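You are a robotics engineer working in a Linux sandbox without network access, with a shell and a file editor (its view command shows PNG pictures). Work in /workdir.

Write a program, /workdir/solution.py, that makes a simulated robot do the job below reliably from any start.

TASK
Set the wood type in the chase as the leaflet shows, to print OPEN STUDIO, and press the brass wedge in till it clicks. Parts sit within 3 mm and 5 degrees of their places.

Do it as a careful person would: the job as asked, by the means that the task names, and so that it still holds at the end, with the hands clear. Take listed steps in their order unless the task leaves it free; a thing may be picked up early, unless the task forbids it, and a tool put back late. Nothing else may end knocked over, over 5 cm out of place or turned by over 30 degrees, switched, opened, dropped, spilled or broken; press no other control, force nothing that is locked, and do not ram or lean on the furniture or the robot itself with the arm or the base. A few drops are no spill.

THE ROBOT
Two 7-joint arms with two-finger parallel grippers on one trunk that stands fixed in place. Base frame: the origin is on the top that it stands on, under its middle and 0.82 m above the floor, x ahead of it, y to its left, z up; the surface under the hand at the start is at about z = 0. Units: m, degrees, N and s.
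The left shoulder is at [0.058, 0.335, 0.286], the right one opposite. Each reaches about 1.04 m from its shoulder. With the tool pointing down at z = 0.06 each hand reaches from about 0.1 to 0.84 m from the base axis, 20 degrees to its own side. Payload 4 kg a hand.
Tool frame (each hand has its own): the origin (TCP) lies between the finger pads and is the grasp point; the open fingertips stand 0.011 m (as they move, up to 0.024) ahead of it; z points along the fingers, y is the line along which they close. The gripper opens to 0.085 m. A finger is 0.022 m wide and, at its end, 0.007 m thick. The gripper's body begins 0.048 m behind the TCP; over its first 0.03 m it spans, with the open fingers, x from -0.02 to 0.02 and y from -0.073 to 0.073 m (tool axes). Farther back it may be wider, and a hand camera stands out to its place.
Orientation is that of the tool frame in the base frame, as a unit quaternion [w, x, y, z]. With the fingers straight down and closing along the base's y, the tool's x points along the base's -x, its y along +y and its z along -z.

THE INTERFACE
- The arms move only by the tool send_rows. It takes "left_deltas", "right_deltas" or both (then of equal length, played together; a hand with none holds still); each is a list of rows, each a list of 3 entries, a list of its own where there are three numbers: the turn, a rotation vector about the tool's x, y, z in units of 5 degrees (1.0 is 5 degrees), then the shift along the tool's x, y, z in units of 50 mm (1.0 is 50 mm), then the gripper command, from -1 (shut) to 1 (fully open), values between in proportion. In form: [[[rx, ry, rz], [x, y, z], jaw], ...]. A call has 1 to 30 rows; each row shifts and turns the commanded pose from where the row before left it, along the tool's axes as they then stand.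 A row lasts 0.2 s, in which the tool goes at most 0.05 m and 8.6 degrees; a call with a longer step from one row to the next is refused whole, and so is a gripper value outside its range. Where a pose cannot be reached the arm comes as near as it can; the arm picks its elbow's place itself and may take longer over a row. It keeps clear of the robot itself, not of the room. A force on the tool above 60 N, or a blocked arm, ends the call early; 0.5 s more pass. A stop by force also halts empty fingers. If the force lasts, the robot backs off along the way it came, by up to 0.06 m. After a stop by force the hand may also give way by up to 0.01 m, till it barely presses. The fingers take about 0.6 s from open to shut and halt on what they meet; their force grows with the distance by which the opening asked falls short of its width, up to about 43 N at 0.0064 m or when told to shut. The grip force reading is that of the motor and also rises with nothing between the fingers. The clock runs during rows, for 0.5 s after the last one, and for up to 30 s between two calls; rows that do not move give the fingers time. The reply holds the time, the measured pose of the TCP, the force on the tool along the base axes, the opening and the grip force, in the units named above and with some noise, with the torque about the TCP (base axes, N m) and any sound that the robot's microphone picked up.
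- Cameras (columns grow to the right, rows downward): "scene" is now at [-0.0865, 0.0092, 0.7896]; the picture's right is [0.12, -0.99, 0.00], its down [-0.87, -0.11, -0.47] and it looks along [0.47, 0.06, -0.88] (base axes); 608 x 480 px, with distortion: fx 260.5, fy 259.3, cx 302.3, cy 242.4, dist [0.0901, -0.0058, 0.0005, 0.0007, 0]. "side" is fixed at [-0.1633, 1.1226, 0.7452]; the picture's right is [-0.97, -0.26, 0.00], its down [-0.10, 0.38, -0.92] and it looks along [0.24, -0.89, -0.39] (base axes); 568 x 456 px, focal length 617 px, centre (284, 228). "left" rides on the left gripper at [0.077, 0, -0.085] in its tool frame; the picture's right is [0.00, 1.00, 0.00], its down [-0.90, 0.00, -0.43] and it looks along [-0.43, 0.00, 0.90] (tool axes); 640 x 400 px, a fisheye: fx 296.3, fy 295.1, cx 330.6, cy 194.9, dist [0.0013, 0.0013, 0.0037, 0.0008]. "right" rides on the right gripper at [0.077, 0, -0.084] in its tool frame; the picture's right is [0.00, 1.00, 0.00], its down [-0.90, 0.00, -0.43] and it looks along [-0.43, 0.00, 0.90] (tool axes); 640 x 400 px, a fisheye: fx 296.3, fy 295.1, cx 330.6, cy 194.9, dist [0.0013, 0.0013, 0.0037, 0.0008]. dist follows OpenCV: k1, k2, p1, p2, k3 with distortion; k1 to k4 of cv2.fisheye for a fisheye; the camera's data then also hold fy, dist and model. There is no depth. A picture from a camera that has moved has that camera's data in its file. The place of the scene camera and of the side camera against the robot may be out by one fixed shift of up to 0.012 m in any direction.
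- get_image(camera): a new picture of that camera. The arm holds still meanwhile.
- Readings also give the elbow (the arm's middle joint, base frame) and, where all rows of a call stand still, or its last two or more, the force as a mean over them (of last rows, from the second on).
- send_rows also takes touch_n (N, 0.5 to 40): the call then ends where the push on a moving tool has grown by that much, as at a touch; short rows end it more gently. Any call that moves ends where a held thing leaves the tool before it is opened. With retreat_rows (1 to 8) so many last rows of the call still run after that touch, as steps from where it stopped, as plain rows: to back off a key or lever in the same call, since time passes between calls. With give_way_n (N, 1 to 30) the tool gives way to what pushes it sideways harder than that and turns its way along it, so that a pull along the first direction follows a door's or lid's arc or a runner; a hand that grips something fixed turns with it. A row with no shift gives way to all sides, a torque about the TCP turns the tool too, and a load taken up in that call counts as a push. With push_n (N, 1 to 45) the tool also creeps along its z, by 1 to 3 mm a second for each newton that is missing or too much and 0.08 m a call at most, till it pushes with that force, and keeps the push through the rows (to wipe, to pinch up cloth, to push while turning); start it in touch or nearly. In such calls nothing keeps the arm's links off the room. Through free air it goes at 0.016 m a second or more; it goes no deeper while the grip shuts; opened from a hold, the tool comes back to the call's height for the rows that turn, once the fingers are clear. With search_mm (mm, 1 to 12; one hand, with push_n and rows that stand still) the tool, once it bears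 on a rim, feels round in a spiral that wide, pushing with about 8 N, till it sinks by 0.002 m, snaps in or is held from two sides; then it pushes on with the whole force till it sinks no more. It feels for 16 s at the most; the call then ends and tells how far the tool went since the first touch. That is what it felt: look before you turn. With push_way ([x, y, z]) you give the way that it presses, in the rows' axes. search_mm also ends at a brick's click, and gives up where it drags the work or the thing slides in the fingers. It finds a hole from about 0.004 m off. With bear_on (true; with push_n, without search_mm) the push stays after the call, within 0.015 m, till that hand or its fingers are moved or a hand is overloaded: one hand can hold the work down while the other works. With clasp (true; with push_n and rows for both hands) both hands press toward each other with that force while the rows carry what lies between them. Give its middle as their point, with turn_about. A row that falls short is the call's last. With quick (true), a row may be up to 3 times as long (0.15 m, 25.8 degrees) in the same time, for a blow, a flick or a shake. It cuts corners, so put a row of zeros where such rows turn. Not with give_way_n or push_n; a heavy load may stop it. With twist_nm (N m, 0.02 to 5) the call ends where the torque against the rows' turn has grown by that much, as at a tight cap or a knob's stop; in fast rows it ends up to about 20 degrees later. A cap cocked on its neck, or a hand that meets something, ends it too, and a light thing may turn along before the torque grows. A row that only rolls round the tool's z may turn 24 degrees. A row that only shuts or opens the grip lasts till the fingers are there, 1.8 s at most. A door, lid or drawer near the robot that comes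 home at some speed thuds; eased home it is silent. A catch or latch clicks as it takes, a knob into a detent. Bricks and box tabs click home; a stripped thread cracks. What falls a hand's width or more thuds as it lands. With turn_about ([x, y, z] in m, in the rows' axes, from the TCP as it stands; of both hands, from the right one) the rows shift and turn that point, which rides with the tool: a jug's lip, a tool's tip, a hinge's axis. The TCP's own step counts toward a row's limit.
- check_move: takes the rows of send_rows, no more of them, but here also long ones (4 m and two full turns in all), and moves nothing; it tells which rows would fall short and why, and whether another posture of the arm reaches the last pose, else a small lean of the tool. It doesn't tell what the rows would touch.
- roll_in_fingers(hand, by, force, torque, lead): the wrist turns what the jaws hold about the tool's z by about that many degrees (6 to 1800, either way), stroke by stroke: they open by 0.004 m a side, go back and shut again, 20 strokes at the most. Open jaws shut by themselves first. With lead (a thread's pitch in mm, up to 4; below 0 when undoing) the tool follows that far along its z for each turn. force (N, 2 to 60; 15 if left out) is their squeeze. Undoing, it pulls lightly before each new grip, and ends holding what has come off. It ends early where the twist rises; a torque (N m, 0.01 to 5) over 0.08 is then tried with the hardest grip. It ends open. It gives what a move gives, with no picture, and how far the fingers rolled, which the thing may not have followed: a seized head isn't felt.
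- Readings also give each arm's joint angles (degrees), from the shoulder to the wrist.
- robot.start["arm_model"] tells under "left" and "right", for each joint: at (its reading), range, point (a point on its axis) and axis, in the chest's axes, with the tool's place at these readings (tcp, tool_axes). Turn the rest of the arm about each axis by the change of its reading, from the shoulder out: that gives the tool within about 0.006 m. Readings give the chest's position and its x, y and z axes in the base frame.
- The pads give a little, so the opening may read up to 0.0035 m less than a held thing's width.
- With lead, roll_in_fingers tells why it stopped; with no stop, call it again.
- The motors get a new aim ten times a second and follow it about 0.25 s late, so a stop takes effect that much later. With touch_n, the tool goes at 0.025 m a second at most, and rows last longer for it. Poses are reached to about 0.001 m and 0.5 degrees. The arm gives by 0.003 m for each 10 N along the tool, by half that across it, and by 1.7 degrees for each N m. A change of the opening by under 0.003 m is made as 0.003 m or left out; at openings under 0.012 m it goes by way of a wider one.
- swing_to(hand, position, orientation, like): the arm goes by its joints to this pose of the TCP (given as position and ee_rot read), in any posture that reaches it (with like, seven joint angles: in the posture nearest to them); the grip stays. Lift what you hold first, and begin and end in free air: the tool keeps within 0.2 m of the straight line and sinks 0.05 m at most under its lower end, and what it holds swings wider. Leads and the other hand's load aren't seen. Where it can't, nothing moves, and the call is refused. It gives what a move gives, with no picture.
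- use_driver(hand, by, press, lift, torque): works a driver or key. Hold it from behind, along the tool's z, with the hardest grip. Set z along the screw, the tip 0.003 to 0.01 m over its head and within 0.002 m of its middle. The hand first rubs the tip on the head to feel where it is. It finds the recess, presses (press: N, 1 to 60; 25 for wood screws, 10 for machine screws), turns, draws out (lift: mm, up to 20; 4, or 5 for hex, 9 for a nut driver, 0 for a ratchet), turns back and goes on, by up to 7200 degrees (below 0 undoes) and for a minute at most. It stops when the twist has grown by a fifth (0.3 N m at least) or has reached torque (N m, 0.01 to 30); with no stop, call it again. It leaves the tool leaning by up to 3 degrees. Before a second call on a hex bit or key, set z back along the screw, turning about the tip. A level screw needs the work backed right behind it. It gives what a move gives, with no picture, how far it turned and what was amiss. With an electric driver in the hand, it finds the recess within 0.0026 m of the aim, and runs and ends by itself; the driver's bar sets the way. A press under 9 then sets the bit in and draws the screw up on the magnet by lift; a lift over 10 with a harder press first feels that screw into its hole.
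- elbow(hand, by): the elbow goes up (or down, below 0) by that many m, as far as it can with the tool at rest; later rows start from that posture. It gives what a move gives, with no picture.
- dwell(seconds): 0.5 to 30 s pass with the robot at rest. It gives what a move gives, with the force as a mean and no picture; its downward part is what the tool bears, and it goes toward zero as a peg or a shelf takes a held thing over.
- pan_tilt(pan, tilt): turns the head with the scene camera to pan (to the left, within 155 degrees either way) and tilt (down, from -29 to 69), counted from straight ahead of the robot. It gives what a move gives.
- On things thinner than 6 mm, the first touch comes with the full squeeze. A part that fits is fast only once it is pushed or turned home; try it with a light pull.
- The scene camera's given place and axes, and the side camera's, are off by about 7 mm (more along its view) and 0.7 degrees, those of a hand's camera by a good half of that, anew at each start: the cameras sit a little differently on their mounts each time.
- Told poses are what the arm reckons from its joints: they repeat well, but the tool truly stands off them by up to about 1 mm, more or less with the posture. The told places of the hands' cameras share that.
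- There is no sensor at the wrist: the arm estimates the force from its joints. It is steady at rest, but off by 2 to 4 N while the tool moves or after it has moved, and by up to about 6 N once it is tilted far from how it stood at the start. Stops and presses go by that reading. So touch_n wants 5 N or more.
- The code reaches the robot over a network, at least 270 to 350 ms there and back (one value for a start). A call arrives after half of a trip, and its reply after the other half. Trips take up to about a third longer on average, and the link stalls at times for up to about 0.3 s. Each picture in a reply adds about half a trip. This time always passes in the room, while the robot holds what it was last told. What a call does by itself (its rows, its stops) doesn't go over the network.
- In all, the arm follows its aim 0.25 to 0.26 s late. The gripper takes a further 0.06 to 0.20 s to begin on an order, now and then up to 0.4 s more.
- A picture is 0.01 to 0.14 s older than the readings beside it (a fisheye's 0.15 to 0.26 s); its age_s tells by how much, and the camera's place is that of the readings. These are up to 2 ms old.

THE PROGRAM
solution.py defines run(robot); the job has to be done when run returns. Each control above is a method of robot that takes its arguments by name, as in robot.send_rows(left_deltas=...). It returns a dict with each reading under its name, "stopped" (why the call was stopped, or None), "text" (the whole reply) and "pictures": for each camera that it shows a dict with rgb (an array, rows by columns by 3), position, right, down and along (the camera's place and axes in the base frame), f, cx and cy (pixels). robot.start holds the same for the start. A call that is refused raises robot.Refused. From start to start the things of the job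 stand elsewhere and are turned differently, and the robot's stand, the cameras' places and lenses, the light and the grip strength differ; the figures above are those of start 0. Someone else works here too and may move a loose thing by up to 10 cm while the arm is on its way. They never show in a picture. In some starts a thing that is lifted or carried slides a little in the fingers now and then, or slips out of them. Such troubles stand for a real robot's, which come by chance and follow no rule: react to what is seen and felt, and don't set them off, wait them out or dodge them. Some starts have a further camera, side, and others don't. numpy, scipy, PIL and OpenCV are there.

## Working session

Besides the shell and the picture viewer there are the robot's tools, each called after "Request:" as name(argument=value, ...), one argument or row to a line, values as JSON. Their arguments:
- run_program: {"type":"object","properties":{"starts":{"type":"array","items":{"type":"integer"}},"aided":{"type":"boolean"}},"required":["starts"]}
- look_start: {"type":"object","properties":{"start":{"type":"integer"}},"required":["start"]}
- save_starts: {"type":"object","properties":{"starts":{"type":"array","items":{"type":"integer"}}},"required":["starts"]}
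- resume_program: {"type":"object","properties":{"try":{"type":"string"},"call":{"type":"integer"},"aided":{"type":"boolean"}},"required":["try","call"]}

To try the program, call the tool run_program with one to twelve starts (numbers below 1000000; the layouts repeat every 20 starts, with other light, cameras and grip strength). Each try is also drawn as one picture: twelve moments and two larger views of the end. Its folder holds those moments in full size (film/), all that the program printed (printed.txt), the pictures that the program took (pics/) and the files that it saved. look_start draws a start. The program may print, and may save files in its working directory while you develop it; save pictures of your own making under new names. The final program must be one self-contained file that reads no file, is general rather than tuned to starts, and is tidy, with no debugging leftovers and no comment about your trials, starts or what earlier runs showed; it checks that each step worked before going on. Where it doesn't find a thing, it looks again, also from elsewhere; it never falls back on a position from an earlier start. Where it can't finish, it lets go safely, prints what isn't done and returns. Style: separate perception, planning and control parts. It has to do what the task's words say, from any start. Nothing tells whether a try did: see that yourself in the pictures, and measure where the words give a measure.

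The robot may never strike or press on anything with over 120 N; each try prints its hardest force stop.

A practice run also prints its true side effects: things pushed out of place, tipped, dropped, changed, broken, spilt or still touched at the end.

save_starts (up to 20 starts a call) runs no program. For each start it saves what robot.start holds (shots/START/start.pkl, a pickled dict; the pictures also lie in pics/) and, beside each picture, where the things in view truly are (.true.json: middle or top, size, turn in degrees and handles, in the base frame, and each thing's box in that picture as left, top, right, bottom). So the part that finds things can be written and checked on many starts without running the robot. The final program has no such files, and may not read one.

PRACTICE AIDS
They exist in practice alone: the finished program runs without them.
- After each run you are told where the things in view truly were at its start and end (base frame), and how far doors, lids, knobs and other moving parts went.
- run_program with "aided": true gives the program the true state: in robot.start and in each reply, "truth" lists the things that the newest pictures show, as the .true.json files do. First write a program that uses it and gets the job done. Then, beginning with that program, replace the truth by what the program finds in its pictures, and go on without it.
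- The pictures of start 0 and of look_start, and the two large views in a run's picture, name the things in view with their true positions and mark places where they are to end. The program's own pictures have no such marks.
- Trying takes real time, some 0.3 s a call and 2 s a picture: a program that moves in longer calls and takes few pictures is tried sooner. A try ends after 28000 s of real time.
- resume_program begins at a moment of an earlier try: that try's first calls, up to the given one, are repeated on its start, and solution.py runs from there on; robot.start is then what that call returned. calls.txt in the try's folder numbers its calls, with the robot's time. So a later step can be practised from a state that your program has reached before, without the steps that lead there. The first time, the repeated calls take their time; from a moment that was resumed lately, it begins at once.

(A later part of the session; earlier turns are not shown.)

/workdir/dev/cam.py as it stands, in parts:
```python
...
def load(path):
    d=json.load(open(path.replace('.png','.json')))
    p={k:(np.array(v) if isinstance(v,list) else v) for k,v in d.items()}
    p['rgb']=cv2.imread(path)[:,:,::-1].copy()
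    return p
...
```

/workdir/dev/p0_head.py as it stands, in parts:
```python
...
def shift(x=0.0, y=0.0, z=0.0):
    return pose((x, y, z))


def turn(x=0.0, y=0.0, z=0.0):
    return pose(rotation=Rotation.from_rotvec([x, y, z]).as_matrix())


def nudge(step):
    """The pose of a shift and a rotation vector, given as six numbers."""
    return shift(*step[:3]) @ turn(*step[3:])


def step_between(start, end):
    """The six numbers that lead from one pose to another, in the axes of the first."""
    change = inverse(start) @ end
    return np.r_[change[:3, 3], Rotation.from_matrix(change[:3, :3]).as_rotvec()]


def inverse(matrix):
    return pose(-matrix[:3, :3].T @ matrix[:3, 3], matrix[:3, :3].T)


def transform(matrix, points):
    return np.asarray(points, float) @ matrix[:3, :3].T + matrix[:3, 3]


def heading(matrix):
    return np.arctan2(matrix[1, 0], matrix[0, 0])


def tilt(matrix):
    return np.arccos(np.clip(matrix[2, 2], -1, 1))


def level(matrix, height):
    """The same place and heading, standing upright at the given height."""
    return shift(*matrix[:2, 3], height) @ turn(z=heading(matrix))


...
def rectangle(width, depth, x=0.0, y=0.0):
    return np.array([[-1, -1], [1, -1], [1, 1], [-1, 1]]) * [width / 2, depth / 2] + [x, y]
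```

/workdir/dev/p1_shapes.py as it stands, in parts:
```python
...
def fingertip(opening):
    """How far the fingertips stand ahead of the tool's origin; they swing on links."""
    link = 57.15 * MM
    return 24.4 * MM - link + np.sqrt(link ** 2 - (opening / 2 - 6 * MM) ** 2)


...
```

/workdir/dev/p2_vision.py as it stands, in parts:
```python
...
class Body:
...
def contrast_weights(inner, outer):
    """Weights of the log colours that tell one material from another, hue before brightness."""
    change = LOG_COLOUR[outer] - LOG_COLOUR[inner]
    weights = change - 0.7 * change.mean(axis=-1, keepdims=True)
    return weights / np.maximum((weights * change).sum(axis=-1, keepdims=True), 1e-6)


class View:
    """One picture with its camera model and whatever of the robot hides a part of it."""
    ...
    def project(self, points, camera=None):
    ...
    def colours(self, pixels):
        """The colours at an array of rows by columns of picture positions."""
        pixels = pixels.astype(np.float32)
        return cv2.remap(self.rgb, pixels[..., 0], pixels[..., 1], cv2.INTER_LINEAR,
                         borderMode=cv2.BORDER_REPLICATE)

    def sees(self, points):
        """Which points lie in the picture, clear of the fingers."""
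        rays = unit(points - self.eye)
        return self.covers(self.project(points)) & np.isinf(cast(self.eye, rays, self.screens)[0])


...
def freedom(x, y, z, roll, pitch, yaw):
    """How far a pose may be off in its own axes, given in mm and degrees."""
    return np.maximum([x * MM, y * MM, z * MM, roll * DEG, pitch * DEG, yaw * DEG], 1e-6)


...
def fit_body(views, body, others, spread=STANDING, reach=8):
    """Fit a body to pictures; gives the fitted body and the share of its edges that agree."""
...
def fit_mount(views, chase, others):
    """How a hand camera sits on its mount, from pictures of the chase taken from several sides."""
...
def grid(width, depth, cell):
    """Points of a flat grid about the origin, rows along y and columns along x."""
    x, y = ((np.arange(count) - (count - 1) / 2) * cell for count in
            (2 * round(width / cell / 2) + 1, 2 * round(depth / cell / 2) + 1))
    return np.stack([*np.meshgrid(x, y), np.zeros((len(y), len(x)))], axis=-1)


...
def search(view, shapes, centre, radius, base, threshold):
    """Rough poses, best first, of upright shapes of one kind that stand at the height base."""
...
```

```bash
cd /workdir/dev; cat > p3_world.py <<'E'
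# ======================================================================================
# Perception: what stands where
# ======================================================================================

def family(shape):
    """The shapes that a given one has to be told apart from."""
    return LETTERS if shape.key == INK else [shape]


def outline(body, margin=0.0):
    """The corners of a body's footprint on the bench."""
    width, depth = body.shape.size[:2] + 2 * margin
    return transform(body.pose, np.c_[rectangle(width, depth), np.zeros(4)])[:, :2]


def overlap(first, second):
    """Whether two convex outlines overlap."""
    for corners in (first, second):
        axes = (np.roll(corners, -1, axis=0) - corners) @ [[0, 1], [-1, 0]]
        a, b = first @ axes.T, second @ axes.T
        if ((a.max(axis=0) < b.min(axis=0)) | (b.max(axis=0) < a.min(axis=0))).any():
            return False
    return True


class World:
    """The chase and the loose parts, as they were last seen."""

    def __init__(self):
        self.chase = None
        self.parts = []

    def bodies(self, without=()):
        return [body for body in [self.chase, *self.parts] if body and body not in without]

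    def in_chase(self, body_pose):
        """A pose in the frame of the chase's bed."""
        return inverse(self.chase.pose @ shift(z=BED)) @ body_pose

    def on_bed(self, bed_pose):
        return self.chase.pose @ shift(z=BED) @ bed_pose

    def holds(self, point):
        return (np.abs(self.in_chase(shift(*point))[:2, 3]) < INSIDE / 2).all()

    def move_chase(self, new_pose):
        """Put the chase, and what stands in it, at a new pose."""
        if self.chase is not None:
            for part in self.parts:
                if self.holds(part.middle):
                    part.pose = new_pose @ inverse(self.chase.pose) @ part.pose
            self.chase.pose = new_pose
        else:
            self.chase = Body(CHASE, new_pose)

    def track_chase(self, view, hidden_by=()):
        """Refit the chase to a near view; tells whether it is about where it was."""
        start = Body(CHASE, level(self.chase.pose, BOARD_TOP))
        others = [part for part in self.parts if self.holds(part.middle)] + list(hidden_by)
        fitted, support = fit_body([view], start, others, freedom(4, 4, 1, 0.2, 0.2, 3))
        DEBUG("chase", fitted, support, view)
        if support > 0.45:
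            self.move_chase(fitted.pose)
        return support > 0.45

    def find_chase(self, view, centre, radius):
        """Search a picture for the chase; tells whether it was found."""
        hits = search(view, [CHASE], centre, radius, BOARD_TOP, 0.4)
        for _, hit in [hit for hit in hits if red_mark_shows(view, hit[1])][:1]:
            self.move_chase(hit.pose)
            return True
        return False

    def scan(self, view, shapes, centre, radius):
        """Search a picture round a place for parts of one kind, and take them into the model."""
        base = BOARD_TOP + (BED if self.holds(centre) else 0)
        found = []
        for body in self.verified(view, search(view, shapes, centre, radius, base, 0.5)):
            if not any(overlap(outline(body, -3 * MM), outline(other)) for other in found):
                found.append(body)
        return [self.register(body) for body in found]

    def verified(self, view, hits):
        """The hits whose edges bear them out, fitted, those that explain most of the picture first."""
        tried, rated = [], []
        for score, hit in hits:
            rivals = [(best, other) for best, other in tried if np.linalg.norm(other.middle - hit.middle) < 9 * MM]
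            if any(score < best - 0.15 or other.shape is hit.shape for best, other in rivals):
                continue
            if len(tried) >= 70:
                break
            tried.append((score, hit))
            others = [body for body in self.bodies()
                      if body is self.chase or not overlap(outline(hit, -4 * MM), outline(body))]
            fitted, support = fit_body([view], hit, others, freedom(4, 4, 1.5, 0.5, 0.5, 6), reach=4)
            DEBUG("hit", fitted, support, view, score)
            if support > 0.6 and view.sees(transform(fitted.pose, fitted.shape.points)).mean() > 0.7:
                rated.append(((2 * support - 1) * len(hit.shape.points) ** 0.25, fitted))
        return [body for _, body in sorted(rated, key=lambda pair: -pair[0])]

    def register(self, body):
        """Take a fresh sighting into the model, in place of what it shows to be out of date."""
        if body.shape.symmetric and self.in_chase(body.pose)[0, 0] < 0:
            body.pose = body.pose @ turn(z=np.pi)
        covered = [part for part in self.parts if overlap(outline(body, -4 * MM), outline(part))]
        same = [part for part in covered if part.shape is body.shape][:1]
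        self.parts = [part for part in self.parts if part not in covered or part in same]
        if same:
            same[0].pose = body.pose
            return same[0]
        self.parts.append(body)
        return body

    def forget(self, part):
        self.parts = [other for other in self.parts if other is not part]


def red_mark_shows(view, chase):
    """Whether the far wall of a supposed chase is redder than the near one."""
    strip = grid(36 * MM, 4 * MM, 2 * MM) + [0, 67 * MM, WALL_TOP]
    far, near = (np.log(view.colours(view.project(transform(chase.pose, strip * [1, side, 1]))) + 4)
                 @ contrast_weights(IRON, RED) for side in (1, -1))
    return far.mean() - near.mean() > 0.2


def fit_held(view, shape, grasp, others):
    """Where a held part really sits; gives the tool's pose in the part's frame, or None."""
    expected = Body(shape, view.tool @ inverse(grasp))
    closing = np.abs(grasp[:3, 1]) > 0.7
    spread = np.r_[np.where(closing, 0.7 * MM, 4 * MM), np.where(closing, 6 * DEG, 0.7 * DEG)]
    fitted, support = fit_body([view], expected, others, spread, reach=16)
    DEBUG("held", fitted, support, view, step_between(expected.pose, fitted.pose))
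    return inverse(fitted.pose) @ view.tool if support > 0.5 else None


E
cat > p4_plan.py <<'E'
# ======================================================================================
# Planning: places in the chase, grasps, paths
# ======================================================================================

FINGERS_DOWN = turn(y=np.pi)
NATURAL_SPIN = {"right": 0.0, "left": np.pi}    # about a part's z: the camera toward the other arm
SIDE = {"right": -1, "left": 1}
TRAVEL_HEIGHT = 0.105       # of the tool's origin; what it holds then clears all the type
FULLY_OPEN = 85 * MM
STAND_OFF = 17 * MM         # room for a finger between a part and the line before it
WALL = WALL_TOP - BED
THICK_FINGER = 12.5 * MM


@dataclass
class Slot:
    """A place in the chase, on its bed; room is what stays free between it and the near wall."""
    shape: Shape
    x: float
    y: float
    room: float
    alone: bool
    last: bool
    part: Body = None

    @property
    def pose(self):
        return shift(self.x, self.y)


def lay_out():
    """The slots in the leaflet's order, each line tight against the right and the far wall."""
    slots, far = [], INSIDE[1] / 2
    for line in LINES:
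        right = INSIDE[0] / 2
        for index, name in enumerate(line):
            width, depth = SHAPES[name].size[:2]
            alone = len(line) == 1
            slots.append(Slot(SHAPES[name], 0.0 if alone else right - width / 2, far - depth / 2,
                              far - depth + INSIDE[1] / 2, alone, index == len(line) - 1))
            right -= width
        far -= depth
    return slots


@dataclass
class Grasp:
    """The tool's pose in a part's frame, and the part's width between the fingers."""
    tool: np.ndarray
    width: float

    @property
    def clear_opening(self):
        return min(self.width + 14 * MM, FULLY_OPEN)


def make_grasp(shape, spin, lean=0.0, tip=5 * MM, x=0.0, y=0.0):
    """A grasp from above, leaning about the closing line, with the fingers' lowest point at tip."""
    across_depth = abs(np.cos(spin)) > 0.5
    width = shape.size[1] if across_depth else 60 * MM if shape is WEDGE else shape.size[0]
    pivot = max(shape.size[2] - 6 * MM, tip)
    beyond = (pivot - tip - FINGER_WIDTH / 2 * abs(np.sin(lean))) / np.cos(lean)
    tool = (shift(x, y, pivot) @ turn(z=spin) @ FINGERS_DOWN @ turn(y=lean)
            @ shift(z=beyond - fingertip(width)))
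    return Grasp(tool, width)


def setting_grasp(slot, hand):
    """The upright grasp with which a hand can stand a part in the chase."""
    if slot.shape is WEDGE:
        return make_grasp(WEDGE, -np.pi / 2, tip=WEDGE.size[2] + 1.5 * MM, y=-4 * MM)
    tip = 5 * MM if slot.room > STAND_OFF + 2 * THICK_FINGER else WALL + 0.8 * MM
    overhang = max(FINGER_WIDTH / 2 + 1.5 * MM - slot.shape.size[0] / 2, 0)
    return make_grasp(slot.shape, NATURAL_SPIN[hand], tip=tip, x=-overhang)


def moving_grasps(shape, hand):
    """Grasps for bringing a part to a better place, the plainest first."""
    spins = (0, np.pi, np.pi / 2, -np.pi / 2) if shape.size[0] < 60 * MM else (0, np.pi)
    leans = (0, -10, 10, -20, 20, -30, -38)
    tip = 2.5 * MM if shape is WEDGE else 4 * MM
    return [(abs(lean) + 6 * rank, make_grasp(shape, NATURAL_SPIN[hand] + spin, lean * DEG, tip))
            for rank, spin in enumerate(spins) for lean in leans]


def setting_path(slot, neighbour_edge):
    """Poses of a part on the bed: above its place, then the steps that stand it there.

    It comes down clear of the part before it and is slid up to that; the last one of a line
    is slid above the wall, which closes up the line, and is then let down into the gap.
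    """
    y = slot.y - (slot.room / 2 + 0.3 * MM if slot.shape is WEDGE else STAND_OFF)
    if slot.alone:
        return [shift(0, y, 32 * MM), shift(0, y, WALL + 4 * MM), shift(0, y, -0.4 * MM)]
    start = min(slot.x, neighbour_edge - slot.shape.size[0] / 2) - 3.5 * MM
    if slot.last:
        height = WALL + 2.5 * MM
        return [shift(start, y, 32 * MM), shift(start, y, height), shift(slot.x, y, height),
                shift(slot.x - MM, y, height), shift(slot.x - MM, y, -0.4 * MM)]
    return [shift(start, y, 32 * MM), shift(start, y, 1.5 * MM), shift(slot.x, y, 1.5 * MM),
            shift(slot.x, y, -0.4 * MM)]


PUSH_OPENING = 80 * MM


def pushing_pose(slot, hand, x, y):
    """The tool on the bed with the tip of its near finger's pad at x, y, the far finger held high."""
    height = 7 * MM if slot.room > STAND_OFF + 2 * THICK_FINGER else WALL + 3 * MM
    pitch = np.arcsin((28 * MM - height) / PUSH_OPENING)
    return (shift(x, y, height) @ turn(x=pitch) @ shift(0, PUSH_OPENING / 2, fingertip(PUSH_OPENING))
            @ turn(z=NATURAL_SPIN[hand]) @ FINGERS_DOWN)


def lifted(tool, height=TRAVEL_HEIGHT):
    return shift(z=max(height - tool[2, 3], 0)) @ tool


def between(start, end, length, angle):
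    """Poses on the straight way from start to end, in steps no longer than those given."""
    step = step_between(start, end)
    count = int(np.ceil(max(np.linalg.norm(step[:3]) / length, np.linalg.norm(step[3:]) / angle, 1e-9)))
    return [start @ nudge(step * (index + 1) / count) for index in range(count)]


class Reach:
    """Where an arm can put its wrist: in a shell round its shoulder."""

    def __init__(self, model, chest):
        joints = np.array(model["point"])
        upper, fore = np.linalg.norm(joints[3] - joints[1]), np.linalg.norm(joints[5] - joints[3])
        bend = model["range"][3][1] * DEG
        self.shoulder = joints[1] + chest
        self.hand_length = np.linalg.norm(joints[5] - model["tcp"])
        self.nearest = np.sqrt(upper ** 2 + fore ** 2 + 2 * upper * fore * np.cos(bend)) + 10 * MM
        self.farthest = upper + fore - 15 * MM

    def wrist(self, tool):
        return transform(tool, [0, 0, -self.hand_length]) - self.shoulder

    def allows(self, *tools):
        return all(self.nearest < np.linalg.norm(self.wrist(tool)) < self.farthest for tool in tools)

    def skirt(self, tool):
        """The pose, moved forward if its wrist would come too near the shoulder."""
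        x, y, z = self.wrist(tool)
        least = np.sqrt(max((self.nearest + 10 * MM) ** 2 - y * y - z * z, 0))
        return shift(x=max(least - x, 0) if least > 0 else 0) @ tool

    def route(self, start, goal):
        """A way up to the travelling height, across and down to the goal."""
        up, over = lifted(start), lifted(goal)
        across = [self.skirt(tool) for tool in between(up, over, 36 * MM, 8 * DEG)[:-1]]
        return [up] + across + [over, goal]


def fingers_fit(world, part, part_pose, grasp):
    """Whether the open fingers find room beside a part that stands at the given pose."""
    tool = part_pose @ grasp.tool
    tip = fingertip(grasp.width)
    for side in (-1, 1):
        middle = side * (grasp.clear_opening + THICK_FINGER) / 2
        corners = [[x, middle + y, z] for x, y in rectangle(FINGER_WIDTH + 3 * MM, THICK_FINGER + 3 * MM)
                   for z in (tip, tip - 18 * MM)]
        finger = transform(tool, corners)
        footprint = finger[ConvexHull(finger[:, :2], qhull_options="QJ").vertices, :2]
        if any(overlap(footprint, other_outline) and finger[:, 2].min() < top + 0.3 * MM
               for other_outline, top in obstacles(world, part)):
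            return False
    return True


def obstacles(world, part):
    """Footprint and top of everything but the given part."""
    for other in world.parts:
        if other is not part:
            yield outline(other), other.pose[2, 3] + other.shape.height
    for solid in CHASE.solids:
        yield transform(world.chase.pose, solid.corners[:4])[:, :2], world.chase.pose[2, 3] + solid.corners[:, 2].max()


def free_spots(world, part):
    """Poses on the board, square to the chase, with room round them; those near the chase first."""
    chase = level(world.chase.pose, BOARD_TOP)
    half = part.shape.size[:2] / 2
    xs = np.arange(CHASE.size[0] / 2 + half[0] + 15 * MM, 0.38 - half[0], 15 * MM)
    ys = np.linspace(-1, 1, 9) * (0.095 - half[1])
    taken = [corners for corners, _ in obstacles(world, part)]
    for x, y in sorted(itertools.product([*xs, *-xs], ys), key=lambda at: abs(at[0]) + 0.2 * abs(at[1])):
        spot = Body(part.shape, chase @ shift(x, y))
        if not any(overlap(outline(spot, 10 * MM), corners) for corners in taken):
            yield spot.pose


E
cat > p5_ctrl.py <<'E'
# ======================================================================================
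# Control: the arms
# ======================================================================================

class Setback(Exception):
    """A step didn't come out as planned; the job looks again and has another try."""


class GiveUp(Exception):
    """The job can't be finished."""


class Arm:
    """One arm: its moves in the base frame, its gripper and its camera."""

    def __init__(self, robot, hand):
        self.robot, self.hand, self.reading = robot, hand, robot.start
        self.reach = Reach(robot.start["arm_model"][hand], np.array(robot.start["chest position"]))
        self.aim = self.tool
        self.asked_opening = self.opening
        self.tool_in_camera = inverse(View(robot.start["pictures"][hand]).told) @ self.tool
        self.mount = np.eye(4)

    @property
    def tool(self):
        w, x, y, z = self.reading[f"{self.hand}_ee_rot"]
        return pose(self.reading[f"{self.hand}_position"], Rotation.from_quat([x, y, z, w]).as_matrix())

    @property
    def opening(self):
        return self.reading[f"{self.hand}_grip_width"]

    @property
    def force(self):
        return np.array(self.reading[f"{self.hand}_wrist_force"])

    def rows(self, poses, opening):
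        jaw = float(np.clip(2 * opening / FULLY_OPEN - 1, -1, 1))
        steps = [step_between(a, b) for a, b in zip([self.aim, *poses], poses)]
        return {f"{self.hand}_deltas": [[(step[3:] / (5 * DEG)).tolist(), (step[:3] / (50 * MM)).tolist(), jaw]
                                        for step in steps]}

    def can_follow(self, waypoints, opening):
        """Whether the robot finds the whole way within reach and clear of itself."""
        kept, last = [], self.aim
        for tool in waypoints:
            step = step_between(last, tool)
            if np.linalg.norm(step[:3]) > MM or np.linalg.norm(step[3:]) > DEG:
                kept.append(tool)
                last = tool
        if not kept:
            return True
        kept = [kept[index] for index in np.unique(np.linspace(len(kept) - 1, 0, 30).round().astype(int))]
        reply = self.robot.check_move(**self.rows(kept, opening))
        DEBUG("check", self.hand, reply["text"])
        return "every row is in reach" in reply["text"]

    def move(self, waypoints, step=45 * MM, opening=None, rest=0, **options):
        """Go through the waypoints; gives why the arm stopped early, or None."""
        if opening is not None:
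            self.asked_opening = opening
        poses = []
        for tool in waypoints:
            last = poses[-1] if poses else self.aim
            if np.abs(step_between(last, tool)).max() > 1e-5:
                poses += between(last, tool, step, 8.2 * DEG)
        poses += [poses[-1] if poses else self.aim] * (rest if poses else max(rest, 1))
        for first in range(0, len(poses), 30):
            chunk, start = poses[first:first + 30], self.aim
            self.reading = self.robot.send_rows(**self.rows(chunk, self.asked_opening), **options)
            DEBUG("move", self, chunk[-1], options)
            self.aim = chunk[-1]
            error = step_between(self.aim, self.tool)
            if self.reading["stopped"]:
                self.aim = self.tool
                return self.reading["stopped"]
            if np.linalg.norm(error[:3]) > 5 * MM or np.linalg.norm(error[3:]) > 2 * DEG:
                self.aim = self.tool
                return "the arm fell short"
            if rest:
                self.aim = self.aim @ nudge(error / 4)
        return None

    def travel(self, goal, opening=None):
        """Go to a pose in free air and come to rest there."""
        stopped = self.move(self.reach.route(self.aim, goal), opening=opening, rest=1)
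        if stopped:
            raise Setback(f"the {self.hand} arm stopped on its way: {stopped}")

    def feel(self, goal, step=4 * MM, force=7):
        """Go slowly and straight to a pose, or till something is touched; gives the way left."""
        stopped = self.move([goal], step=step, touch_n=force)
        return np.linalg.norm(goal[:3, 3] - self.tool[:3, 3]) if stopped else 0.0

    def rise(self, opening=None):
        self.move([lifted(self.aim)], step=15 * MM, opening=opening, rest=1)

    def set_opening(self, opening):
        self.move([], opening=opening)

    def holds(self, width):
        return width - 5 * MM < self.opening < width + 1.5 * MM

    def look(self):
        picture = self.robot.get_image(camera=self.hand)["pictures"][self.hand]
        return View(picture, self.mount, View(picture).told @ self.tool_in_camera, self.opening)


# ======================================================================================
# Control: the job
# ======================================================================================

class Typesetter:
    TRIES = 14

    def __init__(self, robot):
        self.robot = robot
        self.arms = {hand: Arm(robot, hand) for hand in ("right", "left")}
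        self.world = World()
        self.slots = lay_out()
        self.active = None
        self.clicked = False

    # ---- the arms' turns

    def upright(self, hand, x, y, z, spin=0.0):
        """The tool pointing down at a place, closing toward the robot."""
        return shift(x, y, z) @ turn(z=NATURAL_SPIN[hand] + spin - np.pi / 2) @ FINGERS_DOWN

    def park(self, arm):
        arm.travel(self.upright(arm.hand, 0.33, 0.56 * SIDE[arm.hand], 0.25), FULLY_OPEN)
        if arm is self.active:
            self.active = None

    def take(self, hand):
        """Make one arm the working one, with the other out of its way."""
        arm = self.arms[hand]
        if self.active not in (None, arm):
            self.park(self.active)
        self.active = arm
        return arm

    def hands(self):
        return sorted(self.arms, key=lambda hand: self.arms[hand] is not self.active)

    # ---- looking

    def begin(self):
        for arm in self.arms.values():
            back = shift(x=min(0.33 - arm.aim[0, 3], 0)) @ arm.aim
            arm.move([back])
            self.park(arm)
        self.find_chase()
        self.calibrate("left")
        self.look_over(self.world.on_bed(shift(x=-0.255))[:3, 3], LETTERS, 0.15, "left")
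        self.calibrate("right")
        self.look_over(self.world.on_bed(shift(x=0.23))[:3, 3], [SPACER, STRIP, WEDGE], 0.12, "right")

    def find_chase(self):
        """Find the chase roughly with the head's camera, turning the head if need be."""
        for aim in (None, (0, 62), (25, 62), (-25, 62)):
            if aim:
                self.robot.pan_tilt(pan=aim[0], tilt=aim[1])
            view = View(self.robot.get_image(camera="scene")["pictures"]["scene"])
            if self.world.find_chase(view, (0.3, 0.03), 0.33):
                return
        raise GiveUp("the chase is not to be seen")

    def calibrate(self, hand):
        """Learn how a hand's camera sits, and just where the chase is, from three sides."""
        arm = self.take(hand)
        for _ in range(3):
            views = []
            for spin, height in ((0, 0.17), (60 * DEG, 0.13), (-60 * DEG, 0.13)):
                tool = self.upright(hand, *self.world.chase.pose[:2, 3], height, spin) @ shift(x=-0.03)
                tool = arm.reach.skirt(tool)
                if arm.can_follow(arm.reach.route(arm.aim, tool), FULLY_OPEN):
                    arm.travel(tool, FULLY_OPEN)
                    views.append(arm.look())
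                    if len(views) == 1:
                        self.world.find_chase(views[0], self.world.chase.pose[:2, 3], 0.12)
            if len(views) > 1:
                mount, chase, support = fit_mount(views, Body(CHASE, level(self.world.chase.pose, BOARD_TOP)), [])
                DEBUG("mount", hand, mount, chase, support)
                if support > 0.6:
                    arm.mount = mount
                    self.world.move_chase(chase.pose)
                    return
            self.park(arm)
            self.find_chase()
            self.take(hand)
        raise GiveUp("the chase can't be measured with the hand's camera")

    def look_over(self, centre, shapes, radius, hand, height=0.25):
        """Look down on a place from high up and search it for parts."""
        arm = self.take(hand)
        tool = arm.reach.skirt(self.upright(hand, *centre[:2], height) @ shift(x=0.015))
        arm.travel(tool, FULLY_OPEN)
        view = arm.look()
        kinds = [LETTERS] if shapes is LETTERS else [[shape] for shape in shapes]
        return [part for kind in kinds for part in self.world.scan(view, kind, centre, radius)]

    def confirm(self, view, part, radius=15 * MM):
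        """Refit a part to a near view; it is struck from the model if it isn't there."""
        if part not in self.world.scan(view, family(part.shape), part.middle, radius):
            self.world.forget(part)
            raise Setback(f"{part.shape.name} is not where it was")

    def require_chase(self, view, hidden_by=()):
        if not self.world.track_chase(view, hidden_by):
            raise Setback("the chase is not where it was")

    def choose(self, slot):
        """The part for a slot; it is searched for if the model has none."""
        for _ in range(2):
            used = [other.part for other in self.slots if other is not slot]
            spare = [part for part in self.world.parts if part.shape is slot.shape and part not in used]
            if spare:
                return slot.part if slot.part in spare else max(spare, key=lambda part: part.middle[0])
            for x in (-0.25, 0, 0.25):
                centre = self.world.on_bed(shift(x=x))[:3, 3]
                self.look_over(centre, family(slot.shape), 0.2, "left" if x < 0 else "right")
        raise GiveUp(f"{slot.shape.name} is not to be found")

    # ---- moving parts

    def neighbour_edge(self, slot):
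        """Where the line so far ends on its left, on the bed."""
        before = [other.part for other in self.slots if other.part and other.y == slot.y and other.x > slot.x]
        return min([self.world.in_chase(part.pose)[0, 3] - part.shape.size[0] / 2 for part in before],
                   default=INSIDE[0] / 2)

    def feasible(self, hand, stops, opening):
        """Whether a hand can go down at each of the poses in turn."""
        arm = self.arms[hand]
        if not arm.reach.allows(*stops, *map(lifted, stops)):
            return False
        self.take(hand)
        way = []
        for tool in stops:
            way += arm.reach.route(way[-1] if way else arm.aim, tool)
        return arm.can_follow(way, opening)

    def setting_stops(self, slot, hand, part_pose):
        grasp = setting_grasp(slot, hand)
        target = self.world.on_bed(setting_path(slot, self.neighbour_edge(slot))[-1])
        stops = [part_pose @ grasp.tool, target @ grasp.tool]
        if slot.shape is not WEDGE:
            near = slot.y - slot.shape.size[1] / 2 - STAND_OFF - 4 * MM
            stops.append(self.world.on_bed(pushing_pose(slot, hand, slot.x, near)))
        return stops

    def bring(self, part, slot):
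        """Stand a part in the chase if a hand can do so from where it is, else move it nearer."""
        for hand in self.hands():
            grasp = setting_grasp(slot, hand)
            if (fingers_fit(self.world, part, part.pose, grasp)
                    and self.feasible(hand, self.setting_stops(slot, hand, part.pose), grasp.clear_opening)):
                self.pick(self.take(hand), part, grasp)
                return self.stand_in_chase(self.active, part, grasp, slot)
        return self.relay(part, slot)

    def relay(self, part, slot):
        """Move a part to a free spot on the board from which it can be set."""
        spots = [spot for spot in free_spots(self.world, part) if any(
            fingers_fit(self.world, part, spot, setting_grasp(slot, hand))
            and arm.reach.allows(*self.setting_stops(slot, hand, spot)) for hand, arm in self.arms.items())]
        options = [(cost + 8 * rank, hand, grasp) for rank, hand in enumerate(self.hands())
                   for cost, grasp in moving_grasps(part.shape, hand)]
        for _, hand, grasp in sorted(options, key=lambda option: option[0]):
            reach = self.arms[hand].reach
            if not (reach.allows(part.pose @ grasp.tool) and fingers_fit(self.world, part, part.pose, grasp)):
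                continue
            usable = (spot for spot in spots
                      if reach.allows(spot @ grasp.tool) and fingers_fit(self.world, part, spot, grasp))
            for spot in itertools.islice(usable, 1):
                if self.feasible(hand, [part.pose @ grasp.tool, spot @ grasp.tool], grasp.clear_opening):
                    print(f"moving {part.shape.name} to a place within better reach")
                    self.pick(self.take(hand), part, grasp)
                    return self.stand_on_board(self.active, part, grasp, spot)
        raise GiveUp(f"{part.shape.name} is out of reach")

    def pick(self, arm, part, grasp):
        """Look at a part from just above, take it and lift it."""
        arm.travel(lifted(part.pose @ grasp.tool), max(grasp.clear_opening, 64 * MM))
        before = part.pose
        self.confirm(arm.look(), part)
        change = step_between(before, part.pose)
        if np.linalg.norm(change[:2]) > 8 * MM or abs(change[5]) > 8 * DEG:
            raise Setback(f"{part.shape.name} has been moved")
        tool = level(part.pose, part.pose[2, 3]) @ grasp.tool
        arm.move([lifted(tool, tool[2, 3] + 26 * MM)], step=15 * MM, opening=grasp.clear_opening)
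        if arm.feel(tool, 5 * MM) > 2 * MM:
            raise Setback(f"the fingers met something beside {part.shape.name}")
        arm.set_opening(0.0)
        if not arm.holds(grasp.width):
            raise Setback(f"the fingers missed {part.shape.name}")
        self.carried = (part, grasp)
        arm.move([lifted(arm.aim)], step=15 * MM)
        self.check_hold(arm, part, grasp)

    def check_hold(self, arm, part, grasp):
        if not arm.holds(grasp.width):
            raise Setback(f"{part.shape.name} slipped out of the fingers")

    def look_at_held(self, arm, part, grasp):
        """Measure how the part sits in the fingers; gives the view."""
        self.check_hold(arm, part, grasp)
        view = arm.look()
        tool = fit_held(view, part.shape, grasp.tool, self.world.bodies(without=[part]))
        if tool is None:
            raise Setback(f"{part.shape.name} doesn't sit in the fingers as it should")
        grasp.tool = tool
        part.pose = view.tool @ inverse(tool)
        return view

    def stand_on_board(self, arm, part, grasp, spot):
        arm.travel(lifted(spot @ grasp.tool))
        self.look_at_held(arm, part, grasp)
        arm.feel(spot @ shift(z=-0.5 * MM) @ grasp.tool, 5 * MM)
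        self.release(arm, part, grasp, grasp.clear_opening)

    def stand_in_chase(self, arm, part, grasp, slot):
        above, *steps = setting_path(slot, self.neighbour_edge(slot))
        arm.travel(lifted(self.world.on_bed(above) @ grasp.tool))
        view = self.look_at_held(arm, part, grasp)
        held = Body(part.shape, part.pose)
        self.world.forget(part)
        found = self.world.track_chase(view, [held])
        self.world.parts.append(part)
        if not found:
            raise Setback("the chase is not where it was")
        arm.move([self.world.on_bed(above) @ grasp.tool], step=10 * MM)
        for place in steps:
            way_left = arm.feel(self.world.on_bed(place) @ grasp.tool, 4 * MM)
            self.check_hold(arm, part, grasp)
            if slot.shape is WEDGE and place is steps[-1]:
                self.press(arm)
            elif way_left > 2.5 * MM:
                raise Setback(f"{part.shape.name} met something on its way into the chase")
        self.release(arm, part, grasp, grasp.width + (8 if slot.shape is WEDGE else 3) * MM)

    def press(self, arm):
        for force in (12, 25, 40):
            arm.move([], rest=8, push_n=force)
            print(arm.reading["text"])
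            arm.aim = arm.tool
            if "click" in arm.reading["text"]:
                self.clicked = True
                break

    def release(self, arm, part, grasp, opening):
        part.pose = arm.tool @ inverse(grasp.tool)
        arm.set_opening(opening)
        self.carried = None
        arm.move([lifted(arm.aim, arm.aim[2, 3] + 22 * MM)], step=8 * MM)

    def push_home(self, part, slot):
        """Push a part that stands in the chase up to the line before it, looking before and after."""
        half_depth = slot.shape.size[1] / 2

        def behind(hand, gap):
            x, y = self.world.in_chase(part.pose)[:2, 3]
            x = min(x, x + (slot.shape.size[0] - FINGER_WIDTH) / 2 - 1.5 * MM)
            return self.world.on_bed(pushing_pose(slot, hand, x, y - half_depth - gap))

        hand = next((hand for hand in self.hands() if self.arms[hand].reach.allows(behind(hand, 4 * MM))), None)
        if hand is None:
            raise GiveUp(f"no hand can push {part.shape.name} home")
        arm = self.take(hand)
        arm.travel(lifted(behind(hand, 4 * MM), 0.095), PUSH_OPENING)
        self.inspect(arm, part)
        if not self.pushable(part, slot) or self.seated(part, slot):
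            return
        askew = abs(np.sin(heading(self.world.in_chase(part.pose)))) * FINGER_WIDTH / 2
        start = behind(hand, 3 * MM + askew)
        end = behind(hand, self.world.in_chase(part.pose)[1, 3] - slot.y - 0.4 * MM)
        arm.move([lifted(start, start[2, 3] + 20 * MM)], step=15 * MM)
        if arm.feel(start, 5 * MM) > 2 * MM:
            raise Setback(f"the finger met something behind {part.shape.name}")
        arm.feel(end, 3 * MM)
        part.pose = self.world.on_bed(shift(self.world.in_chase(part.pose)[0, 3], slot.y))
        back = shift(*(start[:3, 3] - end[:3, 3]) / np.linalg.norm(start[:3, 3] - end[:3, 3]) * 3 * MM) @ arm.aim
        arm.move([back, lifted(back, 0.095)], step=12 * MM, rest=1)
        self.inspect(arm, part)

    def inspect(self, arm, part):
        view = arm.look()
        self.require_chase(view)
        self.confirm(view, part)
        DEBUG("inspect", part, self.world.in_chase(part.pose))

    def pushable(self, part, slot):
        x, y, z, _, _, yaw = step_between(slot.pose, self.world.in_chase(part.pose))
        return (-5 * MM < x < 2 * MM and -STAND_OFF - 6 * MM < y < 2 * MM and abs(z) < 3.5 * MM
                and abs(yaw) < 8 * DEG)

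    def seated(self, part, slot):
        x, y, z, _, _, yaw = step_between(slot.pose, self.world.in_chase(part.pose))
        return (-2.5 * MM < x < 1.5 * MM and abs(y) < 1.0 * MM and abs(z) < 2.5 * MM
                and abs(yaw) * slot.shape.size[0] / 2 < 1.0 * MM)

    def fill(self, slot):
        for _ in range(self.TRIES):
            try:
                slot.part = part = self.choose(slot)
                if self.seated(part, slot) or self.clicked:
                    print(f"{slot.shape.name} is set")
                    return
                if self.pushable(part, slot):
                    if slot.shape is WEDGE:
                        return
                    self.push_home(part, slot)
                else:
                    self.bring(part, slot)
            except Setback as setback:
                print(f"another try: {setback}")
                self.recover()
        raise GiveUp(f"{slot.shape.name} would not go into its place")

    def recover(self):
        raise GiveUp("no recovery yet")

    def run(self):
        self.begin()
        for slot in self.slots:
            self.fill(slot)
        arm = self.active
        arm.travel(self.upright(arm.hand, *self.world.chase.pose[:2, 3], 0.15), FULLY_OPEN)
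        arm.look()
        self.park(arm)


def run(robot):
    try:
        Typesetter(robot).run()
    except (GiveUp, Setback) as reason:
        print(f"not done: {reason}")
E
cat > debug.py <<'E'


def DEBUG(kind, *a):
    f = lambda T: f"[{T[0,3]*1e3:.1f} {T[1,3]*1e3:.1f} {T[2,3]*1e3:.1f}] yaw {heading(T)/DEG:.2f} tilt {tilt(T)/DEG:.1f}"
    g = lambda v: str(np.round(np.array(v) * [1e3, 1e3, 1e3, 57.3, 57.3, 57.3], 1).tolist())
    if kind == "move":
        arm, goal, opt = a
        r = arm.reading
        extra = {k: v for k, v in r.items() if not k.startswith(("left", "right", "chest", "head", "text", "clock", "pictures", "stopped", "truth"))}
        e = (arm.tool[:3, 3] - goal[:3, 3]) * 1e3
        s = f"{r['clock']} {arm.hand[0]} {np.round(arm.tool[:3,3]*1e3,1).tolist()} e{np.round(e,1).tolist()} F{r[arm.hand+'_wrist_force']} w{arm.opening*1e3:.1f} {opt or ''} {str(r['stopped'] or '')[:110]} {extra or ''} J{[round(j) for j in r[arm.hand+'_joint angles']]}"
    elif kind == "check":
        s = f"{a[0]} {a[1][:200]}"
    elif kind == "chase":
        s = f"{f(a[0].pose)} s{a[1]:.2f}"
    elif kind == "hit":
        if a[1] < 0.5: return
        s = f"{a[0].shape.name} {f(a[0].pose)} s{a[1]:.2f} ncc{a[3]:.2f}"
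    elif kind == "held":
        s = f"{a[0].shape.name} {g(a[3])} s{a[1]:.2f}"
    elif kind == "mount":
        s = f"{a[0]} {g(step_between(np.eye(4), a[1]))} {f(a[2].pose)} s{a[3]:.2f}"
    elif kind == "inspect":
        s = f"{a[0].shape.name} {f(a[1])}"
    else:
        s = " ".join(str(x) for x in a)
    with open("debug.txt", "a") as out:
        out.write(f"{kind} {s}\n")


import builtins
def print(*a):
    builtins.print(*a)
    DEBUG("##", *a)
E
cat > build.sh <<'E'
#!/bin/bash
cd /workdir/dev
if [ "$1" = final ]; then cat p[0-9]_*.py | grep -v '^ *DEBUG(' > ../solution.py; else cat p[0-9]_*.py debug.py > ../solution.py; fi
python3 -c "import sys; sys.dont_write_bytecode=True; sys.path.insert(0,'/workdir'); import solution"
E
chmod +x build.sh; ./build.sh; echo 'DEBUG=lambda *a:None' >> t_common.py
cat > t4.py <<'E'
from t_common import *
for s in range(20):
    st=pickle.load(open(f'/workdir/shots/{s}/start.pkl','rb'))
    tr=[t for t in json.load(open(f'/workdir/shots/{s}/pics/000_scene.true.json'))['things'] if t['name']=='type chase'][0]
    v=View(st['pictures']['scene']); t=time.time()
    hits=search(v,[CHASE],(0.3,0.03),0.33,BOARD_TOP,0.4)
    ok=[h for h in hits if red_mark_shows(v,h[1])]
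    b=ok[0][1]
    print(s,round(time.time()-t,1),len(hits),len(ok),round(float(ok[0][0]),2),(b.pose[:2,3]-tr['centre'][:2])*1e3,round(heading(b.pose)/DEG-tr['yaw']),[round(float(k),2) for k,h in hits if np.linalg.norm(h.middle-b.middle)>.03][:1])
E
python3 t4.py
```

```text
0 0.4 36 6 0.73 [17.32 -5.28] 0 [0.52]
1 0.3 43 5 0.71 [ 4.02 -3.07] 1 [0.52]
2 0.3 62 10 0.74 [5.02 5.55] 0 [0.55]
3 0.3 32 7 0.73 [-3.64  5.74] -1 [0.51]
4 0.3 63 9 0.73 [-8.45  9.75] 1 [0.55]
5 0.3 38 7 0.73 [  3.58 -12.4 ] 0 [0.52]
6 0.3 37 5 0.68 [-5.94  1.49] 0 [0.53]
7 0.4 37 6 0.69 [-15.71  -2.58] 2 [0.52]
8 0.3 32 5 0.69 [ 6.27 -6.59] 0 [0.51]
9 0.4 38 7 0.7 [-12.24  13.15] 0 [0.53]
10 0.4 31 6 0.68 [-0.63 -8.12] 2 [0.51]
11 0.4 34 6 0.75 [1.18 6.96] -2 [0.52]
12 0.3 46 8 0.7 [ 1.22 -6.93] -1 [0.54]
13 0.3 35 6 0.69 [-6.  4.] 2 [0.52]
14 0.4 33 6 0.69 [-2.42 -0.9 ] 1 [0.52]
15 0.3 34 6 0.7 [-5.13 -1.83] -2 [0.5]
16 0.3 34 5 0.72 [-10.4   -1.46] 1 [0.52]
17 0.2 40 8 0.74 [-11.36   4.02] -1 [0.51]
18 0.3 49 7 0.73 [ -6.73 -11.5 ] 1 [0.52]
19 0.3 36 6 0.68 [ 7.6  -1.84] 2 [0.51]
```

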